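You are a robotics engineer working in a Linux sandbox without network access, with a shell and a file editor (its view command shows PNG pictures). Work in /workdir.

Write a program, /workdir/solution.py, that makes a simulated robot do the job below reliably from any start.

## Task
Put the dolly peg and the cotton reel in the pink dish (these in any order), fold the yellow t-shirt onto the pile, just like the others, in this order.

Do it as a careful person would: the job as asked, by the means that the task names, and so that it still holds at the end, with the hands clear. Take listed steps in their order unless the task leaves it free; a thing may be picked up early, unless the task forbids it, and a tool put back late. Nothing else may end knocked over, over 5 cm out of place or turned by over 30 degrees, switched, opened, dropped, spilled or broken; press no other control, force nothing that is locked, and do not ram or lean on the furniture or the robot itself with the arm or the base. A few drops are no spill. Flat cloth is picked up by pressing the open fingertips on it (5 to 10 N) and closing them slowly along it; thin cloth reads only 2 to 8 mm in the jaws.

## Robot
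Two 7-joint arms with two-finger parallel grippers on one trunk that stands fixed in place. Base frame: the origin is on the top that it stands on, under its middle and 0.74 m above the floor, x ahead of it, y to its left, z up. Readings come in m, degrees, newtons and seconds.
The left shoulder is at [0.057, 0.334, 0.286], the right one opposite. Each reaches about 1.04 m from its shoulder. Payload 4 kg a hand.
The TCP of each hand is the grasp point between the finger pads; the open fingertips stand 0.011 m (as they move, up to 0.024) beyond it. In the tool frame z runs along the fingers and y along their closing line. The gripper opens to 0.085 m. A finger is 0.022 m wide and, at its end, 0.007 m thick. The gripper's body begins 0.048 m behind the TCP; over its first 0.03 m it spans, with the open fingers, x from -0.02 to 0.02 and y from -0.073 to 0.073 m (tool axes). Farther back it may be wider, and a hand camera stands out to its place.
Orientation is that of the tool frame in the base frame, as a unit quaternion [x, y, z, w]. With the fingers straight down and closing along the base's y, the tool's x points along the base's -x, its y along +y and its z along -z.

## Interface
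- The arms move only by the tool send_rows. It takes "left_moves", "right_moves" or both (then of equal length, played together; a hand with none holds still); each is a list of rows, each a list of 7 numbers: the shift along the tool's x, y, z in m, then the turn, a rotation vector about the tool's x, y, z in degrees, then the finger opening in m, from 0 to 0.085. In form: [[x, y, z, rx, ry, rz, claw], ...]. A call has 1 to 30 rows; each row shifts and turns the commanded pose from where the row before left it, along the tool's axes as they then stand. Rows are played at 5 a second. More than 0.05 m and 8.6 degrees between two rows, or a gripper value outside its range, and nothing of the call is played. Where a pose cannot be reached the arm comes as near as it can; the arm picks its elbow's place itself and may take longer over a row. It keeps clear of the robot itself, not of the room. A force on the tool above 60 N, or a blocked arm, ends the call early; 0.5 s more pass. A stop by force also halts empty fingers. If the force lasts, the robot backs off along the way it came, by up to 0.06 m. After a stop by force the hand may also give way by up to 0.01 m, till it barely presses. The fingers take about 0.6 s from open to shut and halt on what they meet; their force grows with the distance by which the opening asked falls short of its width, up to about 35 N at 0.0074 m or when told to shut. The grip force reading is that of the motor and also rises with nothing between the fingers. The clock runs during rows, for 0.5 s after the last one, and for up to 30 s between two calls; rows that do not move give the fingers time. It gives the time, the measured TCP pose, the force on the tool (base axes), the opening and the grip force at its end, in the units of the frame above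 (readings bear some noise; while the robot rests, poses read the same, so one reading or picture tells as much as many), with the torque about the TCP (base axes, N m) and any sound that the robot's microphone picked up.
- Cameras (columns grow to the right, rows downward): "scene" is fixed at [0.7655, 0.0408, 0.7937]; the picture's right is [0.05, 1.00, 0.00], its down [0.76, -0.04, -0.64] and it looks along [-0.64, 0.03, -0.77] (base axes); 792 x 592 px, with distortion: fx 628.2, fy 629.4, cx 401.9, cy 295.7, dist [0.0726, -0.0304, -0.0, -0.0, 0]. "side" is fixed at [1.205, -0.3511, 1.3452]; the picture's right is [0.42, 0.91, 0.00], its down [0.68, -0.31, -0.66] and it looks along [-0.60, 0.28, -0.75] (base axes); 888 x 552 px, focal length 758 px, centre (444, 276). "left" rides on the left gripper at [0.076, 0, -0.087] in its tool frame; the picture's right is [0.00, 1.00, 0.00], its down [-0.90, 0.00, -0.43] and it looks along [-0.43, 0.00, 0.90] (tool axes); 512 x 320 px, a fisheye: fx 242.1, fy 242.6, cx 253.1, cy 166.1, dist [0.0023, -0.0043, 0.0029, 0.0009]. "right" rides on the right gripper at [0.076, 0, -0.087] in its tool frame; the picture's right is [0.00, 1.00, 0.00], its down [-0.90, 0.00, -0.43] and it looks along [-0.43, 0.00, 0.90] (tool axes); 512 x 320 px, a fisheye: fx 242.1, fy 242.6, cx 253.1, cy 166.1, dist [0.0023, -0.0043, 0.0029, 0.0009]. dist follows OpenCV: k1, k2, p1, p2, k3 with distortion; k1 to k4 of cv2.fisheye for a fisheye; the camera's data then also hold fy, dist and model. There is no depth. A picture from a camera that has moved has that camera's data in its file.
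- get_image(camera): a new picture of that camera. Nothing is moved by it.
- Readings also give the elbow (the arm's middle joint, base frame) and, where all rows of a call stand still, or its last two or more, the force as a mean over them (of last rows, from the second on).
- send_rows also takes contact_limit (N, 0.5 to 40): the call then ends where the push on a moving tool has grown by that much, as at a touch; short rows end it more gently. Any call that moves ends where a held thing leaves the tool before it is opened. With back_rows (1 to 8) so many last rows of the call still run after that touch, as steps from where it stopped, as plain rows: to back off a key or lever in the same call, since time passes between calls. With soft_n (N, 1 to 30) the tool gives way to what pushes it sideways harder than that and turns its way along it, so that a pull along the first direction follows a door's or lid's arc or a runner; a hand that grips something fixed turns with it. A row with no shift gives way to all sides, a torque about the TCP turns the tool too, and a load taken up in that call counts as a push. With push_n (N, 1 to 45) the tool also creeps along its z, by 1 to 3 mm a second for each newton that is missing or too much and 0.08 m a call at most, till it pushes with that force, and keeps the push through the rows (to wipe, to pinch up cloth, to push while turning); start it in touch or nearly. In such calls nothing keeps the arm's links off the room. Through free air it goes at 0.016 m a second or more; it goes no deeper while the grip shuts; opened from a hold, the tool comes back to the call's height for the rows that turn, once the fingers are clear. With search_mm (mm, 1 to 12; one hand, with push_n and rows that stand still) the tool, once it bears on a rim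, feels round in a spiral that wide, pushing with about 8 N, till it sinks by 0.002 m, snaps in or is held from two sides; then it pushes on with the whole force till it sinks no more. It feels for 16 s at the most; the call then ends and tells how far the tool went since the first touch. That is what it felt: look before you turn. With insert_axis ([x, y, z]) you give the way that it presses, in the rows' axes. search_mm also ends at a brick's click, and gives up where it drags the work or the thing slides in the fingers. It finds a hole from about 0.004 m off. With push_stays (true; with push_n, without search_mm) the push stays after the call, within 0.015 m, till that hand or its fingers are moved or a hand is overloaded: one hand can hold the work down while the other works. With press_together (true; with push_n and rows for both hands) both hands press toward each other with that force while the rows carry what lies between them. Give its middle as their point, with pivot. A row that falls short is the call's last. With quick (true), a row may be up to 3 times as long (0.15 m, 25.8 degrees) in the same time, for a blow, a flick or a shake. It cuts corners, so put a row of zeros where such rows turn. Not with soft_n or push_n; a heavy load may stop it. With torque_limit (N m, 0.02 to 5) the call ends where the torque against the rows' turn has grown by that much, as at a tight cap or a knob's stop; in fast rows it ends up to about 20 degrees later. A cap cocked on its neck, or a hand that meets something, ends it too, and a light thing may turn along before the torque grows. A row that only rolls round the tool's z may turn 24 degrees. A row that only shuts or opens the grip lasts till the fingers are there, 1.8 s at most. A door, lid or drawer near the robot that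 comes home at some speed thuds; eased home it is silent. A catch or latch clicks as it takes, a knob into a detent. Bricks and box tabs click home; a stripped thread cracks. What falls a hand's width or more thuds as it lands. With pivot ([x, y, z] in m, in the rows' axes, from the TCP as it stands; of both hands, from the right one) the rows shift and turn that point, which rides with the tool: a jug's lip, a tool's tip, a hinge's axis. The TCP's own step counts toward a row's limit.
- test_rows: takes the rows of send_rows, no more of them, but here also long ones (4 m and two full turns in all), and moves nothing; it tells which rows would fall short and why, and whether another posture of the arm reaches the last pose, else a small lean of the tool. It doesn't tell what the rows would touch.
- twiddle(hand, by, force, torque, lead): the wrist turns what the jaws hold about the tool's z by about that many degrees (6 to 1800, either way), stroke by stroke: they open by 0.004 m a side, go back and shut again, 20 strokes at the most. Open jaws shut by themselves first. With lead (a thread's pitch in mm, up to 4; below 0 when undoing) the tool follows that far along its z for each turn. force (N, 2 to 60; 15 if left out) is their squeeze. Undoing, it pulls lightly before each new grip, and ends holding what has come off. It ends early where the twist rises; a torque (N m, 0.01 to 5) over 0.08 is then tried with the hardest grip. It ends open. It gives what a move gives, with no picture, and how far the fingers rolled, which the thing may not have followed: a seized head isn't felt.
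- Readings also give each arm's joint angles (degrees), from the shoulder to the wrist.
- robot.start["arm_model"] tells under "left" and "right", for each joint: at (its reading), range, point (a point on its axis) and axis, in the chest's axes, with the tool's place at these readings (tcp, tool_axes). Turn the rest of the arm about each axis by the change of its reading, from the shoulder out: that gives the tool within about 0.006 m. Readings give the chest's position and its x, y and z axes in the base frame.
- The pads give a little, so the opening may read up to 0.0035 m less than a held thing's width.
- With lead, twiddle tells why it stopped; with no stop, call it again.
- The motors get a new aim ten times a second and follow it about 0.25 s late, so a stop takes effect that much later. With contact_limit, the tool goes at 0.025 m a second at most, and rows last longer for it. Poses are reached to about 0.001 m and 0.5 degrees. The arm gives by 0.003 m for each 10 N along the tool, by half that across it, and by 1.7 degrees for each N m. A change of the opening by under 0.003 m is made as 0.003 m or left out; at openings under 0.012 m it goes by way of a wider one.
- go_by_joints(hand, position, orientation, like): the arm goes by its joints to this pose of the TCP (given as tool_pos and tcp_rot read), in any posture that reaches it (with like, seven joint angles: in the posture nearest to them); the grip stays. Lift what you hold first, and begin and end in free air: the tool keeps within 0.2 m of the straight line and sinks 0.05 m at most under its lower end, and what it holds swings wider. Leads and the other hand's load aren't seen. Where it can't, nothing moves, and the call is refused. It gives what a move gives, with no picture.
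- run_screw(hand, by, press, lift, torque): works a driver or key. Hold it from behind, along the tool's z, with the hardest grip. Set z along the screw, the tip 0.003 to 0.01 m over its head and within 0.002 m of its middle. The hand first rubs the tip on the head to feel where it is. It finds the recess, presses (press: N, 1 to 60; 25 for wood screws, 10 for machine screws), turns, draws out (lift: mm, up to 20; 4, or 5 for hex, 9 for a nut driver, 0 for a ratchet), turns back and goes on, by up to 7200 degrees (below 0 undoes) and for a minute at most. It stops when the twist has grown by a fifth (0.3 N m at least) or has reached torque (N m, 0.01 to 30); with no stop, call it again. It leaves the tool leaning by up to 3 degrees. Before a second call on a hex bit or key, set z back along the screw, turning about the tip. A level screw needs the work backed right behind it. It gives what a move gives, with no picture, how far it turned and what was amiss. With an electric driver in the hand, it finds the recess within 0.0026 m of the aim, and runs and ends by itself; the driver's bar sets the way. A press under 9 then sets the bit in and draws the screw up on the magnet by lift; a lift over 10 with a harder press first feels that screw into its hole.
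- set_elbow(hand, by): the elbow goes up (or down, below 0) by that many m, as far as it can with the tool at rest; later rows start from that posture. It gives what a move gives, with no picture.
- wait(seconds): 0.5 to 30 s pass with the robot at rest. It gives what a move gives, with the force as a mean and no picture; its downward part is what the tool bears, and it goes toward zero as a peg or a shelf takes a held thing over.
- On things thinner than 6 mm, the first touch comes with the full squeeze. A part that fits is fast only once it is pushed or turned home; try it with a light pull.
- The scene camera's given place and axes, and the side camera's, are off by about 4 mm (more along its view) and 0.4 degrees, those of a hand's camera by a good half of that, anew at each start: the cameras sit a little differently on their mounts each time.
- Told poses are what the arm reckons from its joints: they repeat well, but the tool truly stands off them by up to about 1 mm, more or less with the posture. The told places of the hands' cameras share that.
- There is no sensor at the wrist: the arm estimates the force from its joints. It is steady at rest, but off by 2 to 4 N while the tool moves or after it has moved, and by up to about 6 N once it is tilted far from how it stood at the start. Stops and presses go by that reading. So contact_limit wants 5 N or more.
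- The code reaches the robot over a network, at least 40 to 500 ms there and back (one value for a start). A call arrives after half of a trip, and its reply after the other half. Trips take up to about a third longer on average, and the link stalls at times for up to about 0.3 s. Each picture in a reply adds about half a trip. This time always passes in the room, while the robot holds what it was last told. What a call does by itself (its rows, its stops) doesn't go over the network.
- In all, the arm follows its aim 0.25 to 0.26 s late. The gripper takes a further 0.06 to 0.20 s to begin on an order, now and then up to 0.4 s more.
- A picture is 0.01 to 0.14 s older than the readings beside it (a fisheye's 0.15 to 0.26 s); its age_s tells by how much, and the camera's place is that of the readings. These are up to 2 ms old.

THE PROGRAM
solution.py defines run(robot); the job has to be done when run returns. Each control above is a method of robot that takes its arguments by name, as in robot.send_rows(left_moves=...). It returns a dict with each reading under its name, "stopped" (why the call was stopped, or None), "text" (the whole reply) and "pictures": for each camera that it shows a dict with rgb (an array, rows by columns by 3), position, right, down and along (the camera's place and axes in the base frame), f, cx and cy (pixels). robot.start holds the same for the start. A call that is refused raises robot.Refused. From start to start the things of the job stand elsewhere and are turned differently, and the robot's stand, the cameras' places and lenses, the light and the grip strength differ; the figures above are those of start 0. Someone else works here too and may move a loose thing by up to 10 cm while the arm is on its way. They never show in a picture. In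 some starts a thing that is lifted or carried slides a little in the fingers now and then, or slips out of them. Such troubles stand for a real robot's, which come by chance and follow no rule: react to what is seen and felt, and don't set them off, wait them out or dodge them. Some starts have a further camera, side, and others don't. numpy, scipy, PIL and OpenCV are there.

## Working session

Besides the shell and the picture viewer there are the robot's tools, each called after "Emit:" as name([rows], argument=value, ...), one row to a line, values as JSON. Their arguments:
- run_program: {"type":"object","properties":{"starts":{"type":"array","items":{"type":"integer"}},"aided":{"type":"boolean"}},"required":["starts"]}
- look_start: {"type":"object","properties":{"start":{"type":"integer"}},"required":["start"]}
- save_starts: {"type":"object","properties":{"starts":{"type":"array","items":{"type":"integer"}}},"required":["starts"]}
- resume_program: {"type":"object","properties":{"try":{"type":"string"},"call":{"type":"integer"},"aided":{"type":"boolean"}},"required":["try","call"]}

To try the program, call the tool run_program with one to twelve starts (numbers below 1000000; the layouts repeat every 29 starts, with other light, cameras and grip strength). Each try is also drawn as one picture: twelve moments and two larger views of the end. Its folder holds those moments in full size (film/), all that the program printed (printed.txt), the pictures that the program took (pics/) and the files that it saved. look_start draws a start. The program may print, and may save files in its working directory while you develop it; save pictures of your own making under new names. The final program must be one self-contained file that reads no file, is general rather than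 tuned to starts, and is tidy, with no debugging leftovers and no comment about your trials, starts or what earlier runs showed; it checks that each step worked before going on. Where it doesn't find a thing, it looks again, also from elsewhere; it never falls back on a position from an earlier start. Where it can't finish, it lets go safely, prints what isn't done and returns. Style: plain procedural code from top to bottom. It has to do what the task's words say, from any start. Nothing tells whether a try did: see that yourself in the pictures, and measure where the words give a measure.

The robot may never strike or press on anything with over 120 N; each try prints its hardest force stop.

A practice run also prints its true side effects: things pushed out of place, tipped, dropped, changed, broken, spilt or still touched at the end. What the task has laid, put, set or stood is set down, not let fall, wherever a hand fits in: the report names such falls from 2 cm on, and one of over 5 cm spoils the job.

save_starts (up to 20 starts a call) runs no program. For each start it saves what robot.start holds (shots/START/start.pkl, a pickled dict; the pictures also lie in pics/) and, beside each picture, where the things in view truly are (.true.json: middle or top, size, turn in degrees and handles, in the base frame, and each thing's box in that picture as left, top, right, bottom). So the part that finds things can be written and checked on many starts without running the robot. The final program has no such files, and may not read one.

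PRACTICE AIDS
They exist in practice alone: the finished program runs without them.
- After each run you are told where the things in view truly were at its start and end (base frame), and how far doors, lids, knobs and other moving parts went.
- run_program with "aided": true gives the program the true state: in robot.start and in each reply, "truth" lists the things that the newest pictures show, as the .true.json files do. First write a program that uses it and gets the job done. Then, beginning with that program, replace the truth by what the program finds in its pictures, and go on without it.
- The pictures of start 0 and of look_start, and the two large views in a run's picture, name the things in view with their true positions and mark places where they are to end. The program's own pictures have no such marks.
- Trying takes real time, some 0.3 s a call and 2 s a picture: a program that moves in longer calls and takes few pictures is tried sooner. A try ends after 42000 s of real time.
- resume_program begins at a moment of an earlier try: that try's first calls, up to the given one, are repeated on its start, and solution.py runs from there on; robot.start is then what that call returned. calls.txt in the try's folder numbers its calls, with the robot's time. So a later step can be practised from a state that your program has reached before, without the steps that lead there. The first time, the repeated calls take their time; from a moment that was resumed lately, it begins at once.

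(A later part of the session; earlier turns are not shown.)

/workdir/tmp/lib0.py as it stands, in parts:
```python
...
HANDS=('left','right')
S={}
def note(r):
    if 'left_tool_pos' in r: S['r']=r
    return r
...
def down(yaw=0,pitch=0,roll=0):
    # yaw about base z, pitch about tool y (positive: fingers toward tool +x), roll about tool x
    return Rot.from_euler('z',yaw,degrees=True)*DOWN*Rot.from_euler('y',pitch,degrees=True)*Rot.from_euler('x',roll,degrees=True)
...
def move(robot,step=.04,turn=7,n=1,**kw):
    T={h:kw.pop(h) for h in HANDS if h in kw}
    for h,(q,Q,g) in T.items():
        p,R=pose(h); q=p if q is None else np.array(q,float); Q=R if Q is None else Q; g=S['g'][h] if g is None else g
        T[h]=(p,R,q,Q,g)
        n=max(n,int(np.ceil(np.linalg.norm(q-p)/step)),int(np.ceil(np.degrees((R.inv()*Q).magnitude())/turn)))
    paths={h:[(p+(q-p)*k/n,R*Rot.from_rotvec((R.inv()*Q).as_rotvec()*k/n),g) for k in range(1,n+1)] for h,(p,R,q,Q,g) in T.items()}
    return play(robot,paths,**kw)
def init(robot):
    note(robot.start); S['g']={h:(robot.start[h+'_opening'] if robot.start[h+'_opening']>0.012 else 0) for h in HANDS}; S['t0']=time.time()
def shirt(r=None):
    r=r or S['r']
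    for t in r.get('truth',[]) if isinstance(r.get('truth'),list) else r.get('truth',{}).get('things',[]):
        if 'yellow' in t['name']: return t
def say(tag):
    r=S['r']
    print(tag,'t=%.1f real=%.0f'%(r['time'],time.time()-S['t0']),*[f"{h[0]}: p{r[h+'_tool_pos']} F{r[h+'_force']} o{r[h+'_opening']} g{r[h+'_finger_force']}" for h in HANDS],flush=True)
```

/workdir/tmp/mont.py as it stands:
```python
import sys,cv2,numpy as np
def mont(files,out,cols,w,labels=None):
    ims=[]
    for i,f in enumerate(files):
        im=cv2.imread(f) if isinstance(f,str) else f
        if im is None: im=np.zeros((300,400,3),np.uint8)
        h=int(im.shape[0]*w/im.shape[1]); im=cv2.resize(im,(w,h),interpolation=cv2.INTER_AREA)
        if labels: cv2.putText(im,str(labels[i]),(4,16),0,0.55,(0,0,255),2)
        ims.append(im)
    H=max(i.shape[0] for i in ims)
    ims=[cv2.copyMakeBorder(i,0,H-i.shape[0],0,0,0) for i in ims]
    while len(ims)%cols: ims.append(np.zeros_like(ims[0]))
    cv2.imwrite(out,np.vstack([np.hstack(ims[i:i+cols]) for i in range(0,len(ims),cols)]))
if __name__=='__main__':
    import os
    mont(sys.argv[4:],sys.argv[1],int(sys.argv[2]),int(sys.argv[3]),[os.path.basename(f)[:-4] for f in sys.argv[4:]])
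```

View /workdir/runs/003_start13/film.png

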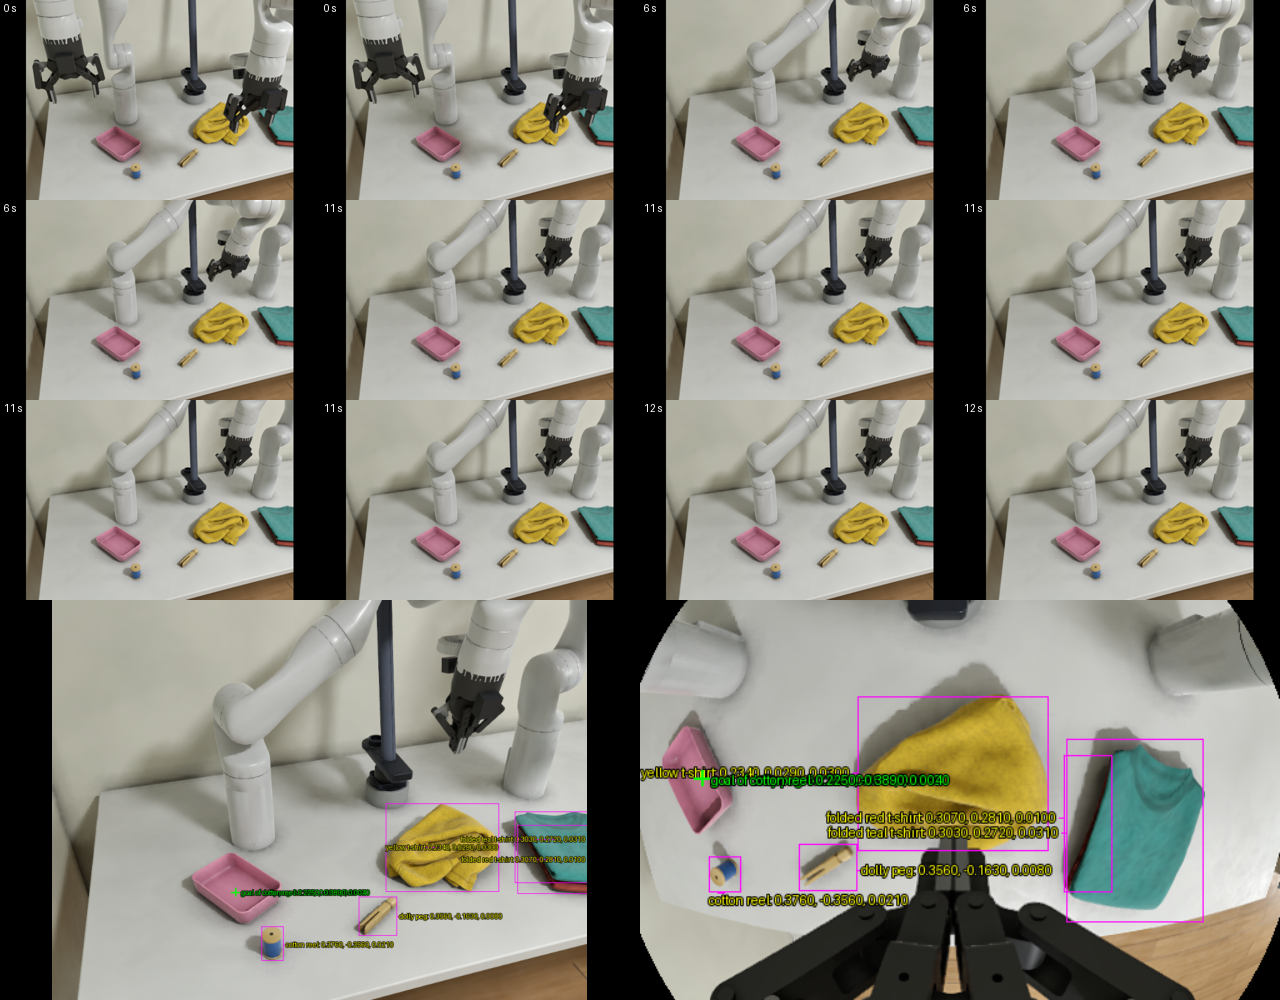

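```bash
cd /workdir; cat >> tmp/lib0.py <<'E'
def ori(head,pitch=0,roll=0): return down(head+180,pitch,roll)
def rodr(a,t):
    K=np.array([[0,-a[2],a[1]],[a[2],0,-a[0]],[-a[1],a[0],0]]); return np.eye(3)+np.sin(t)*K+(1-np.cos(t))*K@K
def load_model(st):
    S['m']={}
    for h in HANDS:
        m=st['arm_model'][h]; c=np.array(st['chest position'])
        A=np.array(m['axis'],float); A/=np.linalg.norm(A,axis=1)[:,None]
        S['m'][h]=dict(P=np.array(m['point'])+c,A=A,t=np.array(m['tcp'])+c,X=np.array(m['tool_axes']).T,at=np.radians(m['at']),lim=np.radians(m['range']))
def fk(h,q):
    m=S['m'][h]; R=np.eye(3); d=np.zeros(3); P=[];A=[]
    for j in range(7):
        p=R@m['P'][j]+d; a=R@m['A'][j]; P.append(p);A.append(a)
        Q=rodr(a,q[j]-m['at'][j]); R=Q@R; d=Q@(d-p)+p
    return R@m['t']+d,R@m['X'],np.array(P),np.array(A)
def ik(h,p,R,q0=None,it=60):
    m=S['m'][h]; R=R.as_matrix(); p=np.array(p,float)
    if q0 is None:
        b=m['P'][0]; w=p-.31*R[:,2]; az=np.arctan2(w[1]-b[1],w[0]-b[0]); sg=np.sign(m['A'][0][2])
        rel=(np.arctan2(R[1,0],R[0,0])-az+np.pi)%(2*np.pi)-np.pi
        q0=np.array([sg*az,.5,0,1.5,0,1.15,sg*rel])
    q=np.array(q0,float)
    for i in range(it):
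        t,X,P,A=fk(h,q); e=np.r_[p-t,.3*Rot.from_matrix(R@X.T).as_rotvec()]
        J=np.r_[np.cross(A,t-P).T,.3*A.T]; Ji=J.T@np.linalg.inv(J@J.T+1e-4*np.eye(6))
        dq=Ji@e+(np.eye(7)-Ji@J)@(-.3*q*np.array([0,0,1,0,.3,0,0]))
        q=np.clip(q+dq*min(1,.4/max(abs(dq).max(),1e-9)),m['lim'][:,0]+.02,m['lim'][:,1]-.02)
        if np.abs(dq).max()<1e-3: break
    return q,np.linalg.norm(e)
def jump(robot,h,p,R):
    q,e=ik(h,p,R); print('ik',h,np.degrees(q).round(),round(e,4))
    r=note(robot.go_by_joints(hand=h,position=[float(x) for x in p],orientation=[float(x) for x in R.as_quat()],like=[float(x) for x in np.degrees(q)]))
    print('  got',r[h+'_joint angles'],r['stopped'])
    return r
def extra(r):
    for l in r['text'].split('\n'):
        if not l.startswith(('time','left_','right_','chest')): print('    #',l)
def tell(r=None):
    t=shirt(r); print('   shirt',{k:t[k] for k in ('centre','own_corners','neck','lies_open','top_z')} if t else None)
E
cat tmp/lib0.py > solution.py; cat >> solution.py <<'E'
def run(robot):
    import os
    init(robot); load_model(robot.start); print(os.path.exists('/workdir/tmp/lib0.py'))
    move(robot,left=([.40,.3,.35],None,None)); say('l')
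    extra(jump(robot,'left',[.4,.3,.35],ori(-40))); say('jl')
    extra(jump(robot,'right',[.3,0.0,.2],ori(0))); say('jr')
    r=robot.get_image(camera='right')
    r=move(robot,right=([.23,0.03,.12],None,.05)); say('above');extra(r)
    r=move(robot,right=([.23,0.03,.03],None,.05),step=.02); say('down')
    r=move(robot,right=(None,None,0),n=1); say('shut')
    r=move(robot,right=([.35,0.0,.50],ori(50,60),0)); say('lift'); extra(r); tell()
    for c in ('scene','side','left'): r=robot.get_image(camera=c); say(c)
    tell(r)
E
```

```text
(no output)
```

Emit:
run_program(starts=[13], aided=true)

```text
start 13: the program ran to its end; ended at 27 s after 11 calls; force stops 0; side effects: child tee is still touched; picture: runs/004_start13/film.png
truly, at the start (base frame, m): dolly peg middle [0.356, -0.163, 0.008], turned -58.0 degrees; dolly dish top [0.225, -0.389, 0.004], turned 121.0 degrees; cotton reel middle [0.376, -0.356, 0.021], turned 53.0 degrees; yellow t-shirt middle [0.234, 0.029, 0.03], its own corners (two of the hem, then the upper outer ends) [[0.271, 0.026, 0.002], [0.276, -0.032, 0.002], [0.285, 0.009, 0.023], [0.201, 0.02, 0.001]], the middle of its top edge [0.218, -0.042, 0.003], 21% lying open; pink dish middle [0.225, -0.389, 0.018], turned 121.0 degrees
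truly, at the end (base frame, m): dolly peg middle [0.356, -0.163, 0.008], turned -58.0 degrees; dolly dish top [0.225, -0.389, 0.004], turned 121.0 degrees; cotton reel middle [0.376, -0.356, 0.021], turned 53.0 degrees; yellow t-shirt middle [0.368, 0.026, 0.363], its own corners (two of the hem, then the upper outer ends) [[0.368, 0.058, 0.22], [0.4, 0.058, 0.263], [0.418, 0.05, 0.3], [0.318, -0.013, 0.229]], the middle of its top edge [0.402, 0.002, 0.336], 12% lying open; folded teal t-shirt middle [0.303, 0.272, 0.031], turned 75.0 degrees; folded red t-shirt middle [0.307, 0.281, 0.01], turned 73.0 degrees
True
l t=3.6 real=8 l: p[0.4009, 0.2994, 0.3502] F[0.9, -0.8, 1.1] o0.0852 g0.2 r: p[0.3934, -0.4887, 0.3462] F[-0.1, 0.1, -0.1] o0.0852 g0.1
ik left [ 5.  4. -0. 94.  0. 82. 35.] 0.0
  got [-0.9, 4.4, -6.5, 93.9, 0.6, 81.8, 34.4] None
jl t=12.1 real=29 l: p[0.3999, 0.2995, 0.3502] F[1.6, 0.3, 0.6] o0.0852 g0.1 r: p[0.3934, -0.4886, 0.3462] F[0.1, 0.1, -0.1] o0.0852 g0.0
ik right [ 54.  20.  -0. 103.   0.  57. -54.] 0.0
  got [52.7, 20.2, -1.9, 102.7, 1.1, 57.1, -55.1] None
jr t=17.6 real=44 l: p[0.3998, 0.2995, 0.3502] F[1.6, 0.3, 0.7] o0.0852 g0.0 r: p[0.2997, 0.0009, 0.2002] F[0.0, -0.7, 0.0] o0.0852 g0.1
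above t=19.2 real=50 l: p[0.3998, 0.2995, 0.3502] F[1.7, 0.2, 0.6] o0.0852 g0.1 r: p[0.2299, 0.0297, 0.1199] F[-1.4, -1.0, 0.1] o0.0503 g0.1
    # right joints allow a turn about the tool's z of: [160.0, -300.0]
down t=20.8 real=84 l: p[0.3998, 0.2994, 0.3503] F[1.6, 0.4, 0.5] o0.0852 g0.1 r: p[0.2315, 0.0316, 0.0358] F[-1.6, -1.1, 14.4] o0.0512 g2.9
shut t=22.9 real=202 l: p[0.3998, 0.2994, 0.3503] F[1.6, 0.2, 0.6] o0.0852 g0.1 r: p[0.2315, 0.0312, 0.0361] F[1.4, -1.3, 13.9] o0.0053 g25.9
lift t=26.0 real=292 l: p[0.3999, 0.2994, 0.3503] F[1.5, 0.3, 0.6] o0.0852 g0.0 r: p[0.3511, 0.0007, 0.4941] F[-0.7, 0.2, -1.9] o0.0044 g23.6
    # right joints allow a turn about the tool's z of: [240.0, -240.0]
   shirt {'centre': [0.368, 0.025, 0.363], 'own_corners': [[0.364, 0.055, 0.22], [0.4, 0.057, 0.263], [0.42, 0.049, 0.3], [0.313, -0.014, 0.23]], 'neck': [0.402, 0.001, 0.337], 'lies_open': 0.13, 'top_z': 0.502}
scene t=26.0 real=296 l: p[0.3999, 0.2994, 0.3503] F[1.5, 0.3, 0.6] o0.0852 g0.0 r: p[0.3511, 0.0007, 0.4941] F[-0.7, 0.2, -1.9] o0.0044 g23.6
side t=26.0 real=300 l: p[0.3999, 0.2994, 0.3503] F[1.5, 0.3, 0.6] o0.0852 g0.0 r: p[0.3511, 0.0007, 0.4941] F[-0.7, 0.2, -1.9] o0.0044 g23.6
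left t=26.0 real=307 l: p[0.3999, 0.2994, 0.3503] F[1.5, 0.3, 0.6] o0.0852 g0.0 r: p[0.3511, 0.0007, 0.4941] F[-0.7, 0.2, -1.9] o0.0044 g23.6
   shirt {'centre': [0.368, 0.026, 0.363], 'own_corners': [[0.367, 0.061, 0.22], [0.4, 0.06, 0.263], [0.417, 0.052, 0.3], [0.317, -0.011, 0.229]], 'neck': [0.402, 0.003, 0.336], 'lies_open': 0.13, 'top_z': 0.502}
```

View /workdir/runs/004_start13/film.png

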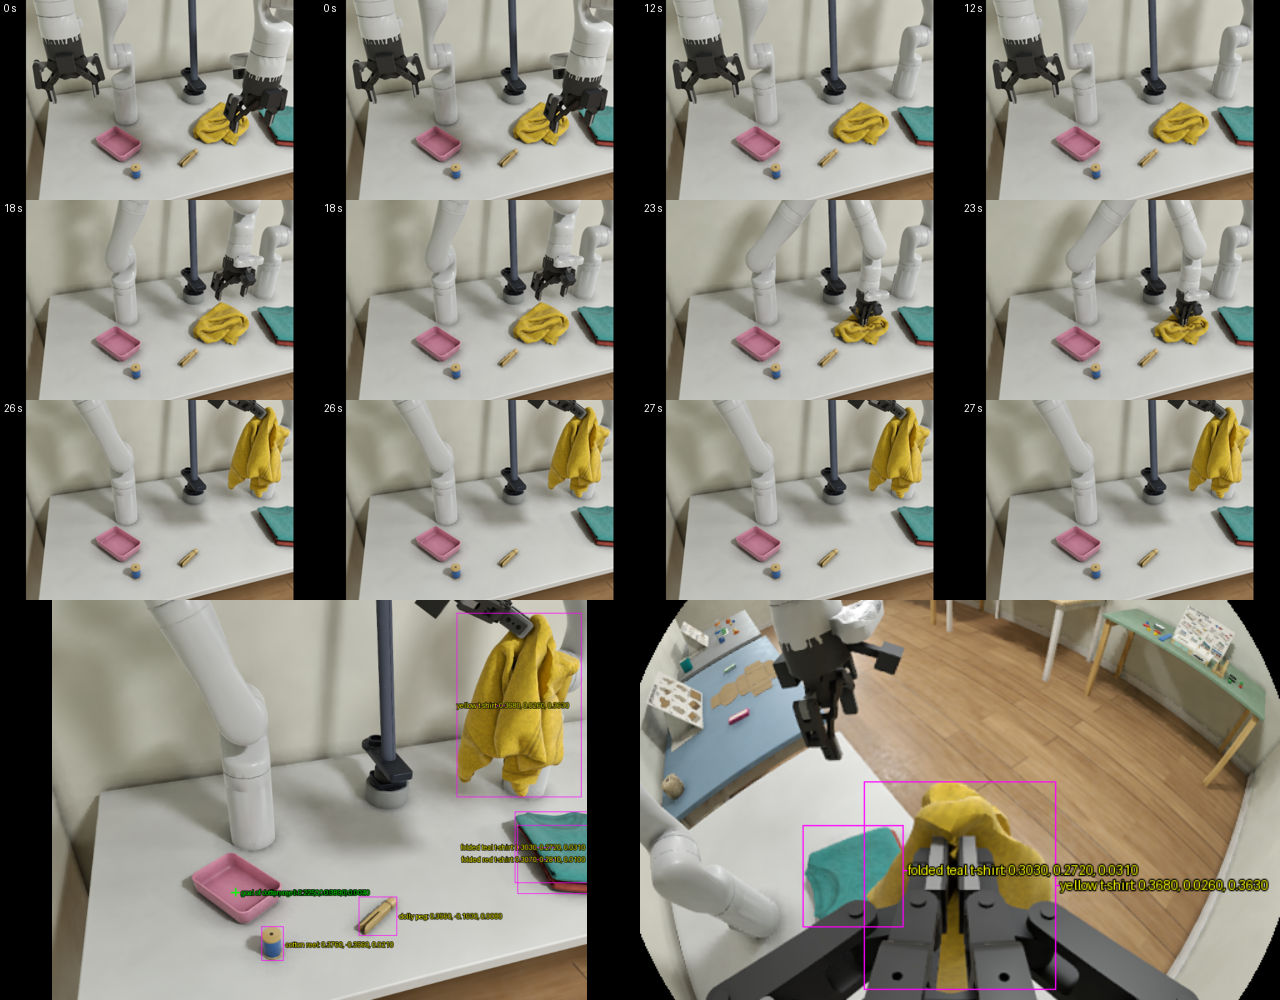

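```bash
cd /workdir; ls runs/004_start13/pics; uptime
```

```text
000_left.json
000_left.png
000_right.json
000_right.png
000_scene.json
000_scene.png
000_side.json
000_side.png
006_right.json
006_right.png
012_scene.json
012_scene.png
013_side.json
013_side.png
014_left.json
014_left.png
 11:34:30 up 21 min,  0 users,  load average: 0.00, 0.00, 0.00
```

```bash
cd /workdir; cat > solution.py <<'E'
exec(open('/workdir/tmp/lib0.py').read())
def run(robot):
    init(robot); load_model(robot.start); print('wall',time.strftime('%T'))
    L=('left',[.40,.36,.33]);R=('right',[.40,-.36,.33])
    for h,p in ((L,R) if robot.start['left_tool_pos'][1]>-robot.start['right_tool_pos'][1] or robot.start['left_tool_pos'][1]<0.1 else (R,L)):
        jump(robot,h,p,ori(0))
    for c in HANDS: robot.get_image(camera=c)
    move(robot,left=([.40,.15,.33],ori(0),None),right=([.40,-.55,.33],ori(0),None)); say('a')
    for c in HANDS: robot.get_image(camera=c)
    move(robot,left=([.40,.55,.33],ori(0),None),right=([.40,-.15,.33],ori(0),None)); say('b')
    for c in HANDS: robot.get_image(camera=c)
    print('wall',time.strftime('%T'))
E
```

```text
(no output)
```

Emit:
run_program(starts=[1,2,3,5,6,8,9,10,11,12,22,24])

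```text
start 1: the program ran to its end; ended at 21 s after 10 calls; force stops 0; side effects: none; picture: runs/005_start1/film.png
truly, at the start (base frame, m): dolly peg middle [0.364, 0.21, 0.008], turned 56.0 degrees; dolly dish top [0.239, -0.111, 0.004], turned -123.0 degrees; cotton reel middle [0.396, -0.108, 0.021], turned -3.0 degrees; yellow t-shirt middle [0.241, 0.323, 0.03], its own corners (two of the hem, then the upper outer ends) [[0.277, 0.321, 0.002], [0.284, 0.263, 0.002], [0.292, 0.304, 0.023], [0.208, 0.313, 0.001]], the middle of its top edge [0.226, 0.252, 0.003], 21% lying open; pink dish middle [0.239, -0.111, 0.018], turned -123.0 degrees
truly, at the end (base frame, m): dolly peg middle [0.364, 0.21, 0.008], turned 56.0 degrees; dolly dish top [0.239, -0.111, 0.004], turned -123.0 degrees; cotton reel middle [0.396, -0.108, 0.021], turned -3.0 degrees; yellow t-shirt middle [0.241, 0.323, 0.03], its own corners (two of the hem, then the upper outer ends) [[0.277, 0.321, 0.002], [0.284, 0.263, 0.002], [0.292, 0.304, 0.023], [0.208, 0.313, 0.001]], the middle of its top edge [0.226, 0.252, 0.003], 21% lying open; pink dish middle [0.239, -0.111, 0.018], turned -123.0 degrees; folded teal t-shirt middle [0.152, 0.599, 0.031], turned 76.0 degrees; folded red t-shirt middle [0.156, 0.609, 0.01], turned 73.0 degrees
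wall 11:35:54
ik left [-5.  5. -0. 97.  0. 78.  5.] 0.0
  got [1.2, 4.6, 7.3, 97.6, -0.6, 78.0, 6.0] None
ik right [-5.  5. -0. 97.  0. 78.  5.] 0.0
  got [-1.9, 4.5, 3.8, 97.6, -0.5, 77.9, 6.0] None
STOP stopped in row 6 (right hand): the arm was blocked (forearm on something outside); the commanded pose is now the measured one
a t=18.3 real=59 l: p[0.3986, 0.2116, 0.3295] F[0.0, -0.6, 0.4] o0.0853 g0.1 r: p[0.4005, -0.4237, 0.3374] F[-3.6, 5.9, 2.3] o0.0848 g0.1
b t=21.0 real=70 l: p[0.3993, 0.5512, 0.3299] F[0.1, -0.8, 0.9] o0.0853 g0.2 r: p[0.399, -0.1513, 0.3344] F[0.0, -0.7, -1.0] o0.0853 g0.0
wall 11:37:06

start 2: the program ran to its end; ended at 22 s after 10 calls; force stops 0; side effects: none; picture: runs/005_start2/film.png
truly, at the start (base frame, m): dolly peg middle [0.332, -0.478, 0.008], turned -92.0 degrees; dolly dish top [0.116, -0.61, 0.004], turned 77.0 degrees; cotton reel middle [0.255, -0.532, 0.021], turned 122.0 degrees; yellow t-shirt middle [0.233, -0.248, 0.03], its own corners (two of the hem, then the upper outer ends) [[0.267, -0.262, 0.002], [0.254, -0.319, 0.002], [0.275, -0.283, 0.023], [0.199, -0.245, 0.001]], the middle of its top edge [0.195, -0.309, 0.003], 21% lying open; folded teal t-shirt middle [0.288, -0.005, 0.031], turned 121.0 degrees; folded red t-shirt middle [0.286, 0.006, 0.01], turned 118.0 degrees; pink dish middle [0.116, -0.61, 0.018], turned 77.0 degrees
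truly, at the end (base frame, m): dolly peg middle [0.332, -0.478, 0.008], turned -92.0 degrees; dolly dish top [0.116, -0.61, 0.004], turned 77.0 degrees; cotton reel middle [0.255, -0.532, 0.021], turned 122.0 degrees; yellow t-shirt middle [0.233, -0.248, 0.03], its own corners (two of the hem, then the upper outer ends) [[0.267, -0.262, 0.002], [0.254, -0.319, 0.002], [0.275, -0.283, 0.023], [0.199, -0.245, 0.001]], the middle of its top edge [0.195, -0.309, 0.003], 21% lying open; folded teal t-shirt middle [0.288, -0.005, 0.031], turned 121.0 degrees; folded red t-shirt middle [0.286, 0.006, 0.01], turned 118.0 degrees
wall 11:35:57
ik left [-5.  5. -0. 97.  0. 78.  5.] 0.0
  got [-0.2, 4.4, 5.3, 97.7, -0.2, 77.8, 5.8] None
ik right [-5.  5. -0. 97.  0. 78.  5.] 0.0
  got [-6.7, 4.6, -1.4, 97.5, 0.1, 77.8, 5.3] None
a t=18.0 real=60 l: p[0.4017, 0.151, 0.3312] F[-0.3, -0.8, 0.1] o0.0852 g0.1 r: p[0.3994, -0.5501, 0.3298] F[0.7, 0.7, 1.3] o0.0852 g0.0
b t=21.9 real=74 l: p[0.4003, 0.5487, 0.3288] F[-1.2, -0.6, 1.6] o0.0852 g0.0 r: p[0.4012, -0.1486, 0.3296] F[-0.1, 0.7, 0.2] o0.0852 g0.2
wall 11:37:14

start 3: the program ran to its end; ended at 23 s after 10 calls; force stops 0; side effects: none; picture: runs/005_start3/film.png
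truly, at the start (base frame, m): dolly peg middle [0.228, -0.098, 0.008], turned -114.0 degrees; dolly dish top [0.008, -0.162, 0.004], turned 85.0 degrees; cotton reel middle [0.383, 0.076, 0.021], turned 2.0 degrees; yellow t-shirt middle [0.123, 0.164, 0.03], its own corners (two of the hem, then the upper outer ends) [[0.158, 0.177, 0.002], [0.187, 0.126, 0.002], [0.178, 0.167, 0.023], [0.097, 0.142, 0.001]], the middle of its top edge [0.138, 0.093, 0.003], 21% lying open
truly, at the end (base frame, m): dolly peg middle [0.228, -0.098, 0.008], turned -114.0 degrees; dolly dish top [0.008, -0.162, 0.004], turned 85.0 degrees; cotton reel middle [0.383, 0.076, 0.021], turned 2.0 degrees; yellow t-shirt middle [0.123, 0.164, 0.03], its own corners (two of the hem, then the upper outer ends) [[0.158, 0.177, 0.002], [0.187, 0.126, 0.002], [0.178, 0.167, 0.023], [0.097, 0.142, 0.001]], the middle of its top edge [0.138, 0.093, 0.003], 21% lying open; folded teal t-shirt middle [0.14, 0.537, 0.031], turned 57.0 degrees; folded red t-shirt middle [0.148, 0.539, 0.01], turned 55.0 degrees
wall 11:36:47
ik left [-5.  5. -0. 97.  0. 78.  5.] 0.0
  got [-3.0, 4.6, 2.5, 97.4, -0.1, 78.1, 5.4] None
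ik right [-6.  5. -0. 97.  0. 78.  5.] 0.0
  got [-3.9, 4.7, 1.4, 97.5, -0.1, 77.9, 5.6] None
a t=18.5 real=56 l: p[0.3999, 0.151, 0.3296] F[0.1, 1.0, 0.5] o0.0851 g0.0 r: p[0.3989, -0.5299, 0.3296] F[-7.3, 45.5, 2.1] o0.0794 g0.0
b t=22.2 real=69 l: p[0.4007, 0.548, 0.328] F[1.6, 1.4, -0.3] o0.0851 g0.1 r: p[0.4011, -0.1715, 0.3448] F[0.5, 2.3, -0.5] o0.0851 g0.0
wall 11:37:59

start 5: the program ran to its end; ended at 22 s after 10 calls; force stops 0; side effects: none; picture: runs/005_start5/film.png
truly, at the start (base frame, m): dolly peg middle [0.273, -0.037, 0.008], turned -178.0 degrees; dolly dish top [0.184, -0.187, 0.004], turned 55.0 degrees; cotton reel middle [0.198, 0.028, 0.021], turned 69.0 degrees; yellow t-shirt middle [0.16, 0.196, 0.03], its own corners (two of the hem, then the upper outer ends) [[0.195, 0.206, 0.002], [0.221, 0.153, 0.002], [0.215, 0.194, 0.023], [0.132, 0.176, 0.001]], the middle of its top edge [0.169, 0.124, 0.003], 21% lying open; folded teal t-shirt middle [0.294, 0.516, 0.031], turned 76.0 degrees; folded red t-shirt middle [0.298, 0.526, 0.01], turned 74.0 degrees; pink dish middle [0.184, -0.187, 0.018], turned 55.0 degrees
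truly, at the end (base frame, m): dolly peg middle [0.273, -0.037, 0.008], turned -178.0 degrees; dolly dish top [0.184, -0.187, 0.004], turned 55.0 degrees; cotton reel middle [0.198, 0.028, 0.021], turned 69.0 degrees; yellow t-shirt middle [0.16, 0.196, 0.03], its own corners (two of the hem, then the upper outer ends) [[0.195, 0.206, 0.002], [0.221, 0.153, 0.002], [0.215, 0.194, 0.023], [0.132, 0.176, 0.001]], the middle of its top edge [0.169, 0.124, 0.003], 21% lying open; folded teal t-shirt middle [0.294, 0.516, 0.031], turned 76.0 degrees; folded red t-shirt middle [0.298, 0.526, 0.01], turned 74.0 degrees; pink dish middle [0.184, -0.187, 0.018], turned 55.0 degrees
wall 11:36:48
ik left [-6.  5. -0. 97.  0. 78.  5.] 0.0
  got [0.7, 4.5, 6.7, 97.6, -0.7, 78.0, 5.8] None
ik right [-5.  5. -0. 97.  0. 78.  5.] 0.0
  got [-0.1, 4.5, 5.5, 97.6, -0.4, 78.0, 5.9] None
STOP stopped in row 6 (right hand): the arm was blocked (forearm on something outside); the commanded pose is now the measured one
a t=18.4 real=55 l: p[0.398, 0.1555, 0.3296] F[1.8, -2.7, -1.5] o0.0852 g0.1 r: p[0.3998, -0.4746, 0.3366] F[-2.0, 5.2, 1.6] o0.0848 g0.0
b t=21.9 real=66 l: p[0.4002, 0.5498, 0.3302] F[0.4, -0.5, -1.1] o0.0852 g0.0 r: p[0.3984, -0.1531, 0.3353] F[0.3, 0.6, 0.0] o0.0852 g0.0
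wall 11:37:57

start 6: the program ran to its end; ended at 26 s after 10 calls; force stops 0; side effects: none; picture: runs/005_start6/film.png
truly, at the start (base frame, m): dolly peg middle [0.35, -0.181, 0.008], turned -3.0 degrees; dolly dish top [0.173, -0.025, 0.004], turned 75.0 degrees; cotton reel middle [0.337, -0.053, 0.021], turned -52.0 degrees; yellow t-shirt middle [0.229, 0.139, 0.03], its own corners (two of the hem, then the upper outer ends) [[0.262, 0.155, 0.002], [0.296, 0.107, 0.002], [0.284, 0.147, 0.023], [0.205, 0.115, 0.001]], the middle of its top edge [0.25, 0.07, 0.003], 21% lying open; pink dish middle [0.173, -0.025, 0.018], turned 75.0 degrees; folded teal t-shirt middle [0.258, 0.537, 0.031], turned 96.0 degrees
truly, at the end (base frame, m): dolly peg middle [0.35, -0.181, 0.008], turned -3.0 degrees; dolly dish top [0.173, -0.025, 0.004], turned 75.0 degrees; cotton reel middle [0.337, -0.053, 0.021], turned -52.0 degrees; yellow t-shirt middle [0.229, 0.139, 0.03], its own corners (two of the hem, then the upper outer ends) [[0.262, 0.155, 0.002], [0.296, 0.107, 0.002], [0.284, 0.147, 0.023], [0.205, 0.115, 0.001]], the middle of its top edge [0.25, 0.07, 0.003], 21% lying open; folded teal t-shirt middle [0.258, 0.537, 0.031], turned 96.0 degrees; folded red t-shirt middle [0.255, 0.542, 0.01], turned 94.0 degrees; pink dish middle [0.173, -0.025, 0.018], turned 75.0 degrees
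wall 11:36:48
ik left [-5.  5. -0. 97.  0. 78.  5.] 0.0
  got [-9.5, 4.9, -4.7, 97.2, 0.5, 78.0, 4.5] None
ik right [-5.  5. -0. 97.  0. 78.  5.] 0.0
  got [-9.8, 4.6, -4.9, 97.4, 0.4, 77.8, 5.0] None
STOP stopped in row 6 (right hand): the arm was blocked (hand on something outside); the commanded pose is now the measured one
a t=19.2 real=57 l: p[0.3998, 0.1648, 0.3306] F[1.5, -0.5, -2.2] o0.0853 g0.0 r: p[0.3999, -0.4741, 0.3375] F[-5.0, 4.5, 3.1] o0.0848 g0.1
b t=24.3 real=74 l: p[0.3985, 0.5501, 0.3301] F[1.0, -1.7, -1.4] o0.0853 g0.0 r: p[0.3998, -0.1518, 0.3348] F[0.3, -2.0, -0.9] o0.0853 g0.0
wall 11:38:08

start 8: the program ran to its end; ended at 23 s after 10 calls; force stops 0; side effects: none; picture: runs/005_start8/film.png
truly, at the start (base frame, m): dolly peg middle [0.197, -0.478, 0.008], turned -76.0 degrees; dolly dish top [0.315, -0.603, 0.004], turned -79.0 degrees; cotton reel middle [0.33, -0.339, 0.021], turned -158.0 degrees; yellow t-shirt middle [0.204, -0.147, 0.03], its own corners (two of the hem, then the upper outer ends) [[0.24, -0.137, 0.002], [0.265, -0.19, 0.002], [0.259, -0.149, 0.023], [0.176, -0.167, 0.001]], the middle of its top edge [0.213, -0.219, 0.003], 21% lying open; pink dish middle [0.315, -0.603, 0.018], turned -79.0 degrees; folded teal t-shirt middle [0.211, 0.062, 0.031], turned 73.0 degrees; folded red t-shirt middle [0.216, 0.069, 0.01], turned 70.0 degrees
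truly, at the end (base frame, m): dolly peg middle [0.197, -0.478, 0.008], turned -76.0 degrees; dolly dish top [0.315, -0.603, 0.004], turned -79.0 degrees; cotton reel middle [0.33, -0.339, 0.021], turned -158.0 degrees; yellow t-shirt middle [0.204, -0.147, 0.03], its own corners (two of the hem, then the upper outer ends) [[0.24, -0.137, 0.002], [0.265, -0.19, 0.002], [0.259, -0.149, 0.023], [0.176, -0.167, 0.001]], the middle of its top edge [0.213, -0.219, 0.003], 21% lying open; folded teal t-shirt middle [0.211, 0.062, 0.031], turned 73.0 degrees; folded red t-shirt middle [0.216, 0.069, 0.01], turned 70.0 degrees
wall 11:35:55
ik left [-6.  5. -0. 97.  0. 78.  5.] 0.0
  got [-1.2, 4.4, 4.8, 97.7, -0.7, 77.8, 6.1] None
ik right [-5.  5. -0. 97.  0. 78.  5.] 0.0
  got [1.1, 4.4, 7.0, 97.6, -0.6, 78.0, 6.2] None
a t=19.0 real=63 l: p[0.3997, 0.1505, 0.3294] F[0.4, -0.5, 0.0] o0.0851 g0.0 r: p[0.4004, -0.5486, 0.3302] F[-1.0, -1.3, -0.3] o0.0851 g0.0
b t=22.9 real=77 l: p[0.4019, 0.5499, 0.3312] F[-0.9, -0.3, 1.5] o0.0851 g0.1 r: p[0.4013, -0.1514, 0.3283] F[-0.3, -0.6, 1.0] o0.0851 g0.1
wall 11:37:16

start 9: the program ran to its end; ended at 27 s after 10 calls; force stops 0; side effects: none; picture: runs/005_start9/film.png
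truly, at the start (base frame, m): dolly peg middle [0.377, -0.073, 0.008], turned 111.0 degrees; dolly dish top [0.249, -0.108, 0.004], turned -176.0 degrees; cotton reel middle [0.417, 0.034, 0.021], turned -26.0 degrees; yellow t-shirt middle [0.222, 0.185, 0.03], its own corners (two of the hem, then the upper outer ends) [[0.256, 0.171, 0.002], [0.243, 0.114, 0.002], [0.264, 0.15, 0.023], [0.188, 0.187, 0.001]], the middle of its top edge [0.185, 0.123, 0.003], 21% lying open; pink dish middle [0.249, -0.108, 0.018], turned -176.0 degrees; folded teal t-shirt middle [0.268, 0.395, 0.031], turned 106.0 degrees; folded red t-shirt middle [0.265, 0.398, 0.01], turned 104.0 degrees
truly, at the end (base frame, m): dolly peg middle [0.377, -0.073, 0.008], turned 111.0 degrees; dolly dish top [0.249, -0.108, 0.004], turned -176.0 degrees; cotton reel middle [0.417, 0.034, 0.021], turned -26.0 degrees; yellow t-shirt middle [0.222, 0.185, 0.03], its own corners (two of the hem, then the upper outer ends) [[0.256, 0.171, 0.002], [0.243, 0.114, 0.002], [0.264, 0.15, 0.023], [0.188, 0.187, 0.001]], the middle of its top edge [0.185, 0.123, 0.003], 21% lying open; pink dish middle [0.249, -0.108, 0.018], turned -176.0 degrees; folded teal t-shirt middle [0.268, 0.395, 0.031], turned 106.0 degrees; folded red t-shirt middle [0.265, 0.398, 0.01], turned 104.0 degrees
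wall 11:35:57
ik left [-5.  5. -0. 97.  0. 78.  5.] 0.0
  got [-7.8, 4.9, -2.6, 97.2, 0.0, 78.2, 5.3] None
ik right [-6.  5. -0. 97.  0. 78.  5.] 0.0
  got [-7.3, 4.6, -2.1, 97.5, 0.0, 77.8, 5.2] None
a t=20.3 real=66 l: p[0.4005, 0.1526, 0.3287] F[-0.5, -0.9, 0.0] o0.0853 g0.0 r: p[0.4001, -0.5486, 0.3305] F[0.4, -0.1, -0.8] o0.0853 g0.0
b t=25.3 real=84 l: p[0.398, 0.5464, 0.3313] F[-1.0, -0.8, -0.3] o0.0853 g0.1 r: p[0.4004, -0.1515, 0.3298] F[-1.9, 0.7, -0.7] o0.0853 g0.0
wall 11:37:26

start 10: the program ran to its end; ended at 24 s after 10 calls; force stops 0; side effects: none; picture: runs/005_start10/film.png
truly, at the start (base frame, m): dolly peg middle [0.215, 0.386, 0.008], turned 4.0 degrees; dolly dish top [0.203, 0.555, 0.004], turned -119.0 degrees; cotton reel middle [0.02, 0.546, 0.021], turned -80.0 degrees; yellow t-shirt middle [0.207, 0.194, 0.03], its own corners (two of the hem, then the upper outer ends) [[0.171, 0.204, 0.002], [0.178, 0.262, 0.002], [0.161, 0.224, 0.023], [0.241, 0.196, 0.001]], the middle of its top edge [0.237, 0.26, 0.003], 21% lying open; folded teal t-shirt middle [0.224, -0.053, 0.031], turned -92.0 degrees; folded red t-shirt middle [0.223, -0.064, 0.01], turned -95.0 degrees; pink dish middle [0.203, 0.555, 0.018], turned -119.0 degrees
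truly, at the end (base frame, m): dolly peg middle [0.215, 0.386, 0.008], turned 4.0 degrees; dolly dish top [0.203, 0.555, 0.004], turned -119.0 degrees; cotton reel middle [0.02, 0.546, 0.021], turned -80.0 degrees; yellow t-shirt middle [0.207, 0.194, 0.03], its own corners (two of the hem, then the upper outer ends) [[0.171, 0.204, 0.002], [0.178, 0.262, 0.002], [0.161, 0.224, 0.023], [0.241, 0.196, 0.001]], the middle of its top edge [0.237, 0.26, 0.003], 21% lying open; folded teal t-shirt middle [0.224, -0.053, 0.031], turned -92.0 degrees; pink dish middle [0.203, 0.555, 0.018], turned -119.0 degrees; folded red t-shirt middle [0.223, -0.064, 0.01], turned -95.0 degrees
wall 11:36:47
ik left [-5.  5. -0. 97.  0. 78.  5.] 0.0
  got [-9.3, 4.7, -4.5, 97.4, 0.4, 77.9, 4.5] None
ik right [-6.  5. -0. 97.  0. 78.  5.] 0.0
  got [-1.4, 4.5, 4.3, 97.5, -0.4, 78.0, 5.9] None
a t=18.6 real=56 l: p[0.3987, 0.1514, 0.3302] F[-0.1, -0.2, 0.3] o0.0851 g0.1 r: p[0.4, -0.5488, 0.3303] F[-0.9, 0.7, 0.8] o0.0851 g0.1
b t=22.8 real=71 l: p[0.4019, 0.5478, 0.3304] F[0.6, 1.3, 1.8] o0.0851 g0.0 r: p[0.4016, -0.1519, 0.3283] F[0.5, 0.1, 0.7] o0.0851 g0.0
wall 11:38:03

start 11: the program ran to its end; ended at 25 s after 10 calls; force stops 0; side effects: none; picture: runs/005_start11/film.png
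truly, at the start (base frame, m): dolly peg middle [0.075, 0.591, 0.008], turned 163.0 degrees; dolly dish top [0.231, 0.674, 0.004], turned -104.0 degrees; cotton reel middle [0.01, 0.532, 0.021], turned 93.0 degrees; yellow t-shirt middle [0.244, 0.286, 0.03], its own corners (two of the hem, then the upper outer ends) [[0.208, 0.28, 0.002], [0.189, 0.335, 0.002], [0.19, 0.294, 0.023], [0.274, 0.302, 0.001]], the middle of its top edge [0.244, 0.358, 0.003], 21% lying open; folded teal t-shirt middle [0.233, 0.045, 0.031], turned -77.0 degrees; folded red t-shirt middle [0.235, 0.043, 0.01], turned -80.0 degrees; pink dish middle [0.231, 0.674, 0.018], turned -104.0 degrees
truly, at the end (base frame, m): dolly peg middle [0.075, 0.591, 0.008], turned 163.0 degrees; dolly dish top [0.231, 0.674, 0.004], turned -104.0 degrees; cotton reel middle [0.01, 0.532, 0.021], turned 93.0 degrees; yellow t-shirt middle [0.244, 0.286, 0.03], its own corners (two of the hem, then the upper outer ends) [[0.208, 0.28, 0.002], [0.189, 0.335, 0.002], [0.19, 0.294, 0.023], [0.274, 0.302, 0.001]], the middle of its top edge [0.244, 0.358, 0.003], 21% lying open; pink dish middle [0.231, 0.674, 0.018], turned -104.0 degrees; folded teal t-shirt middle [0.233, 0.045, 0.031], turned -77.0 degrees; folded red t-shirt middle [0.235, 0.043, 0.01], turned -80.0 degrees
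wall 11:35:54
ik left [-5.  5. -0. 97.  0. 78.  5.] 0.0
  got [-7.7, 4.8, -2.8, 97.4, 0.4, 78.0, 4.6] None
ik right [-5.  5. -0. 97.  0. 78.  5.] 0.0
  got [-1.4, 4.5, 4.4, 97.6, -0.4, 78.0, 5.7] None
a t=17.8 real=59 l: p[0.3987, 0.1511, 0.3309] F[-0.7, 0.8, -2.3] o0.0851 g0.1 r: p[0.4006, -0.5497, 0.3299] F[1.5, 0.2, -2.2] o0.0851 g0.1
b t=23.3 real=77 l: p[0.4021, 0.5477, 0.3291] F[-0.5, 1.1, -1.4] o0.0851 g0.1 r: p[0.3987, -0.149, 0.331] F[1.2, -2.4, -1.3] o0.0851 g0.1
wall 11:37:18

start 12: the program ran to its end; ended at 21 s after 10 calls; force stops 0; side effects: none; picture: runs/005_start12/film.png
truly, at the start (base frame, m): dolly peg middle [0.257, -0.032, 0.008], turned 54.0 degrees; dolly dish top [0.06, -0.143, 0.004], turned 75.0 degrees; cotton reel middle [0.403, 0.057, 0.021], turned 106.0 degrees; yellow t-shirt middle [0.261, 0.247, 0.03], its own corners (two of the hem, then the upper outer ends) [[0.297, 0.257, 0.002], [0.321, 0.204, 0.002], [0.316, 0.245, 0.023], [0.233, 0.228, 0.001]], the middle of its top edge [0.269, 0.176, 0.003], 21% lying open; folded teal t-shirt middle [0.259, 0.602, 0.031], turned 91.0 degrees; folded red t-shirt middle [0.259, 0.61, 0.01], turned 89.0 degrees
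truly, at the end (base frame, m): dolly peg middle [0.257, -0.032, 0.008], turned 54.0 degrees; dolly dish top [0.06, -0.143, 0.004], turned 75.0 degrees; cotton reel middle [0.403, 0.057, 0.021], turned 106.0 degrees; yellow t-shirt middle [0.261, 0.247, 0.03], its own corners (two of the hem, then the upper outer ends) [[0.297, 0.257, 0.002], [0.321, 0.204, 0.002], [0.316, 0.245, 0.023], [0.233, 0.228, 0.001]], the middle of its top edge [0.269, 0.176, 0.003], 21% lying open; folded teal t-shirt middle [0.259, 0.602, 0.031], turned 91.0 degrees; folded red t-shirt middle [0.259, 0.61, 0.01], turned 89.0 degrees
wall 11:36:48
ik left [-6.  5. -0. 97.  0. 78.  5.] 0.0
  got [0.0, 4.5, 5.8, 97.6, -0.5, 77.9, 5.8] None
ik right [-5.  5. -0. 97.  0. 78.  5.] 0.0
  got [-1.9, 4.5, 3.8, 97.5, -0.4, 78.0, 5.6] None
STOP stopped in row 6 (right hand): the arm was blocked (hand on something outside); the commanded pose is now the measured one
a t=17.5 real=53 l: p[0.3995, 0.1658, 0.3307] F[0.1, -0.9, -0.5] o0.0852 g0.0 r: p[0.4012, -0.4743, 0.3382] F[-4.5, 8.0, 0.7] o0.0844 g0.0
b t=21.2 real=66 l: p[0.4008, 0.5503, 0.3295] F[-0.1, -2.3, -1.6] o0.0852 g0.1 r: p[0.3982, -0.1516, 0.3365] F[-0.3, 0.4, -0.5] o0.0852 g0.0
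wall 11:37:57

start 22: the program ran to its end; ended at 22 s after 10 calls; force stops 0; side effects: none; picture: runs/005_start22/film.png
truly, at the start (base frame, m): dolly peg middle [0.2, -0.17, 0.008], turned 52.0 degrees; dolly dish top [0.366, 0.003, 0.004], turned -108.0 degrees; cotton reel middle [0.384, -0.172, 0.021], turned -170.0 degrees; yellow t-shirt middle [0.264, 0.256, 0.03], its own corners (two of the hem, then the upper outer ends) [[0.301, 0.257, 0.002], [0.312, 0.2, 0.002], [0.317, 0.241, 0.023], [0.232, 0.244, 0.001]], the middle of its top edge [0.255, 0.184, 0.003], 21% lying open; pink dish middle [0.366, 0.003, 0.018], turned -108.0 degrees
truly, at the end (base frame, m): dolly peg middle [0.2, -0.17, 0.008], turned 52.0 degrees; dolly dish top [0.366, 0.003, 0.004], turned -108.0 degrees; cotton reel middle [0.384, -0.172, 0.021], turned -170.0 degrees; yellow t-shirt middle [0.264, 0.256, 0.03], its own corners (two of the hem, then the upper outer ends) [[0.301, 0.257, 0.002], [0.312, 0.2, 0.002], [0.317, 0.241, 0.023], [0.232, 0.244, 0.001]], the middle of its top edge [0.255, 0.184, 0.003], 21% lying open; folded teal t-shirt middle [0.317, 0.609, 0.031], turned 79.0 degrees; folded red t-shirt middle [0.321, 0.621, 0.01], turned 76.0 degrees; pink dish middle [0.366, 0.003, 0.018], turned -108.0 degrees
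wall 11:36:46
ik right [-6.  5. -0. 97.  0. 78.  5.] 0.0
  got [-10.7, 4.9, -5.9, 97.1, 0.5, 78.1, 4.9] None
ik left [-5.  5. -0. 97.  0. 78.  5.] 0.0
  got [-10.1, 4.7, -5.1, 97.5, 0.3, 77.7, 4.7] None
STOP stopped in row 6 (right hand): the arm was blocked (forearm on something outside); the commanded pose is now the measured one
a t=17.4 real=53 l: p[0.3988, 0.1491, 0.3299] F[-0.7, 1.8, 0.4] o0.0851 g0.0 r: p[0.4006, -0.4749, 0.3387] F[-1.2, 6.6, 5.4] o0.0847 g0.0
b t=21.4 real=66 l: p[0.4009, 0.5484, 0.3319] F[1.0, 1.6, -0.6] o0.0851 g0.0 r: p[0.3992, -0.1526, 0.3398] F[0.9, 0.6, 1.8] o0.0851 g0.2
wall 11:37:55

start 24: the program ran to its end; ended at 23 s after 10 calls; force stops 0; side effects: none; picture: runs/005_start24/film.png
truly, at the start (base frame, m): dolly peg middle [0.371, -0.146, 0.008], turned 83.0 degrees; dolly dish top [0.232, -0.064, 0.004], turned 26.0 degrees; cotton reel middle [0.346, -0.057, 0.021], turned 70.0 degrees; yellow t-shirt middle [0.235, 0.241, 0.03], its own corners (two of the hem, then the upper outer ends) [[0.272, 0.238, 0.002], [0.277, 0.18, 0.002], [0.286, 0.221, 0.023], [0.202, 0.232, 0.001]], the middle of its top edge [0.218, 0.171, 0.003], 21% lying open; pink dish middle [0.232, -0.064, 0.018], turned 26.0 degrees; folded teal t-shirt middle [0.227, 0.483, 0.031], turned 92.0 degrees; folded red t-shirt middle [0.228, 0.49, 0.01], turned 90.0 degrees
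truly, at the end (base frame, m): dolly peg middle [0.371, -0.146, 0.008], turned 83.0 degrees; dolly dish top [0.232, -0.064, 0.004], turned 26.0 degrees; cotton reel middle [0.346, -0.057, 0.021], turned 70.0 degrees; yellow t-shirt middle [0.235, 0.241, 0.03], its own corners (two of the hem, then the upper outer ends) [[0.272, 0.238, 0.002], [0.277, 0.18, 0.002], [0.286, 0.221, 0.023], [0.202, 0.232, 0.001]], the middle of its top edge [0.218, 0.171, 0.003], 21% lying open; folded teal t-shirt middle [0.227, 0.483, 0.031], turned 92.0 degrees; folded red t-shirt middle [0.228, 0.49, 0.01], turned 90.0 degrees; pink dish middle [0.232, -0.064, 0.018], turned 26.0 degrees
wall 11:35:53
ik left [-6.  5. -0. 97.  0. 78.  5.] 0.0
  got [-7.7, 4.8, -2.4, 97.3, 0.0, 78.0, 5.3] None
ik right [-5.  5. -0. 97.  0. 78.  5.] 0.0
  got [-9.5, 4.9, -4.4, 97.2, 0.2, 78.0, 5.2] None
STOP stopped in row 6 (right hand): the arm was blocked (forearm on something outside); the commanded pose is now the measured one
a t=18.7 real=60 l: p[0.3999, 0.1542, 0.3294] F[-1.2, 1.2, -1.1] o0.0851 g0.0 r: p[0.3985, -0.4745, 0.338] F[-3.1, 7.8, 2.1] o0.0844 g0.0
b t=22.4 real=74 l: p[0.4002, 0.5499, 0.3316] F[0.0, 0.1, -0.8] o0.0851 g0.1 r: p[0.3988, -0.1531, 0.3397] F[-1.5, 1.5, -0.9] o0.0851 g0.0
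wall 11:37:10
```

```bash
cd /workdir; ls runs/005_start1/pics | tr '\n' ' '; python3 tmp/mont.py tmp/a.png 3 640 runs/005_start1/pics/0{04,05,07,08,10,11}_*.png runs/005_start10/pics/0{04,05,07,08,10,11}_*.png 2>&1 | tail -1; python3 -c "
import cv2
a=cv2.imread('runs/004_start13/pics/012_scene.png');b=cv2.imread('runs/004_start13/pics/013_side.png');print(a.shape,b.shape)
import sys; sys.path.insert(0,'tmp')
from mont import mont
mont(['runs/004_start13/pics/012_scene.png','runs/004_start13/pics/013_side.png','runs/004_start13/pics/006_right.png','runs/003_start13/pics/003_right.png'],'tmp/b.png',2,900)
"; python3 -c "import mujoco; print(mujoco.__version__)"
```

```text
000_left.json 000_left.png 000_right.json 000_right.png 000_scene.json 000_scene.png 000_side.json 000_side.png 005_left.json 005_left.png 006_right.json 006_right.png 008_left.json 008_left.png 009_right.json 009_right.png 011_left.json 011_left.png 012_right.json 012_right.png [ WARN:0@0.057] global loadsave.cpp:275 findDecoder imread_('runs/005_start10/pics/011_*.png'): can't open/read file: check file path/integrity
(592, 792, 3) (552, 888, 3)
3.10.0
```

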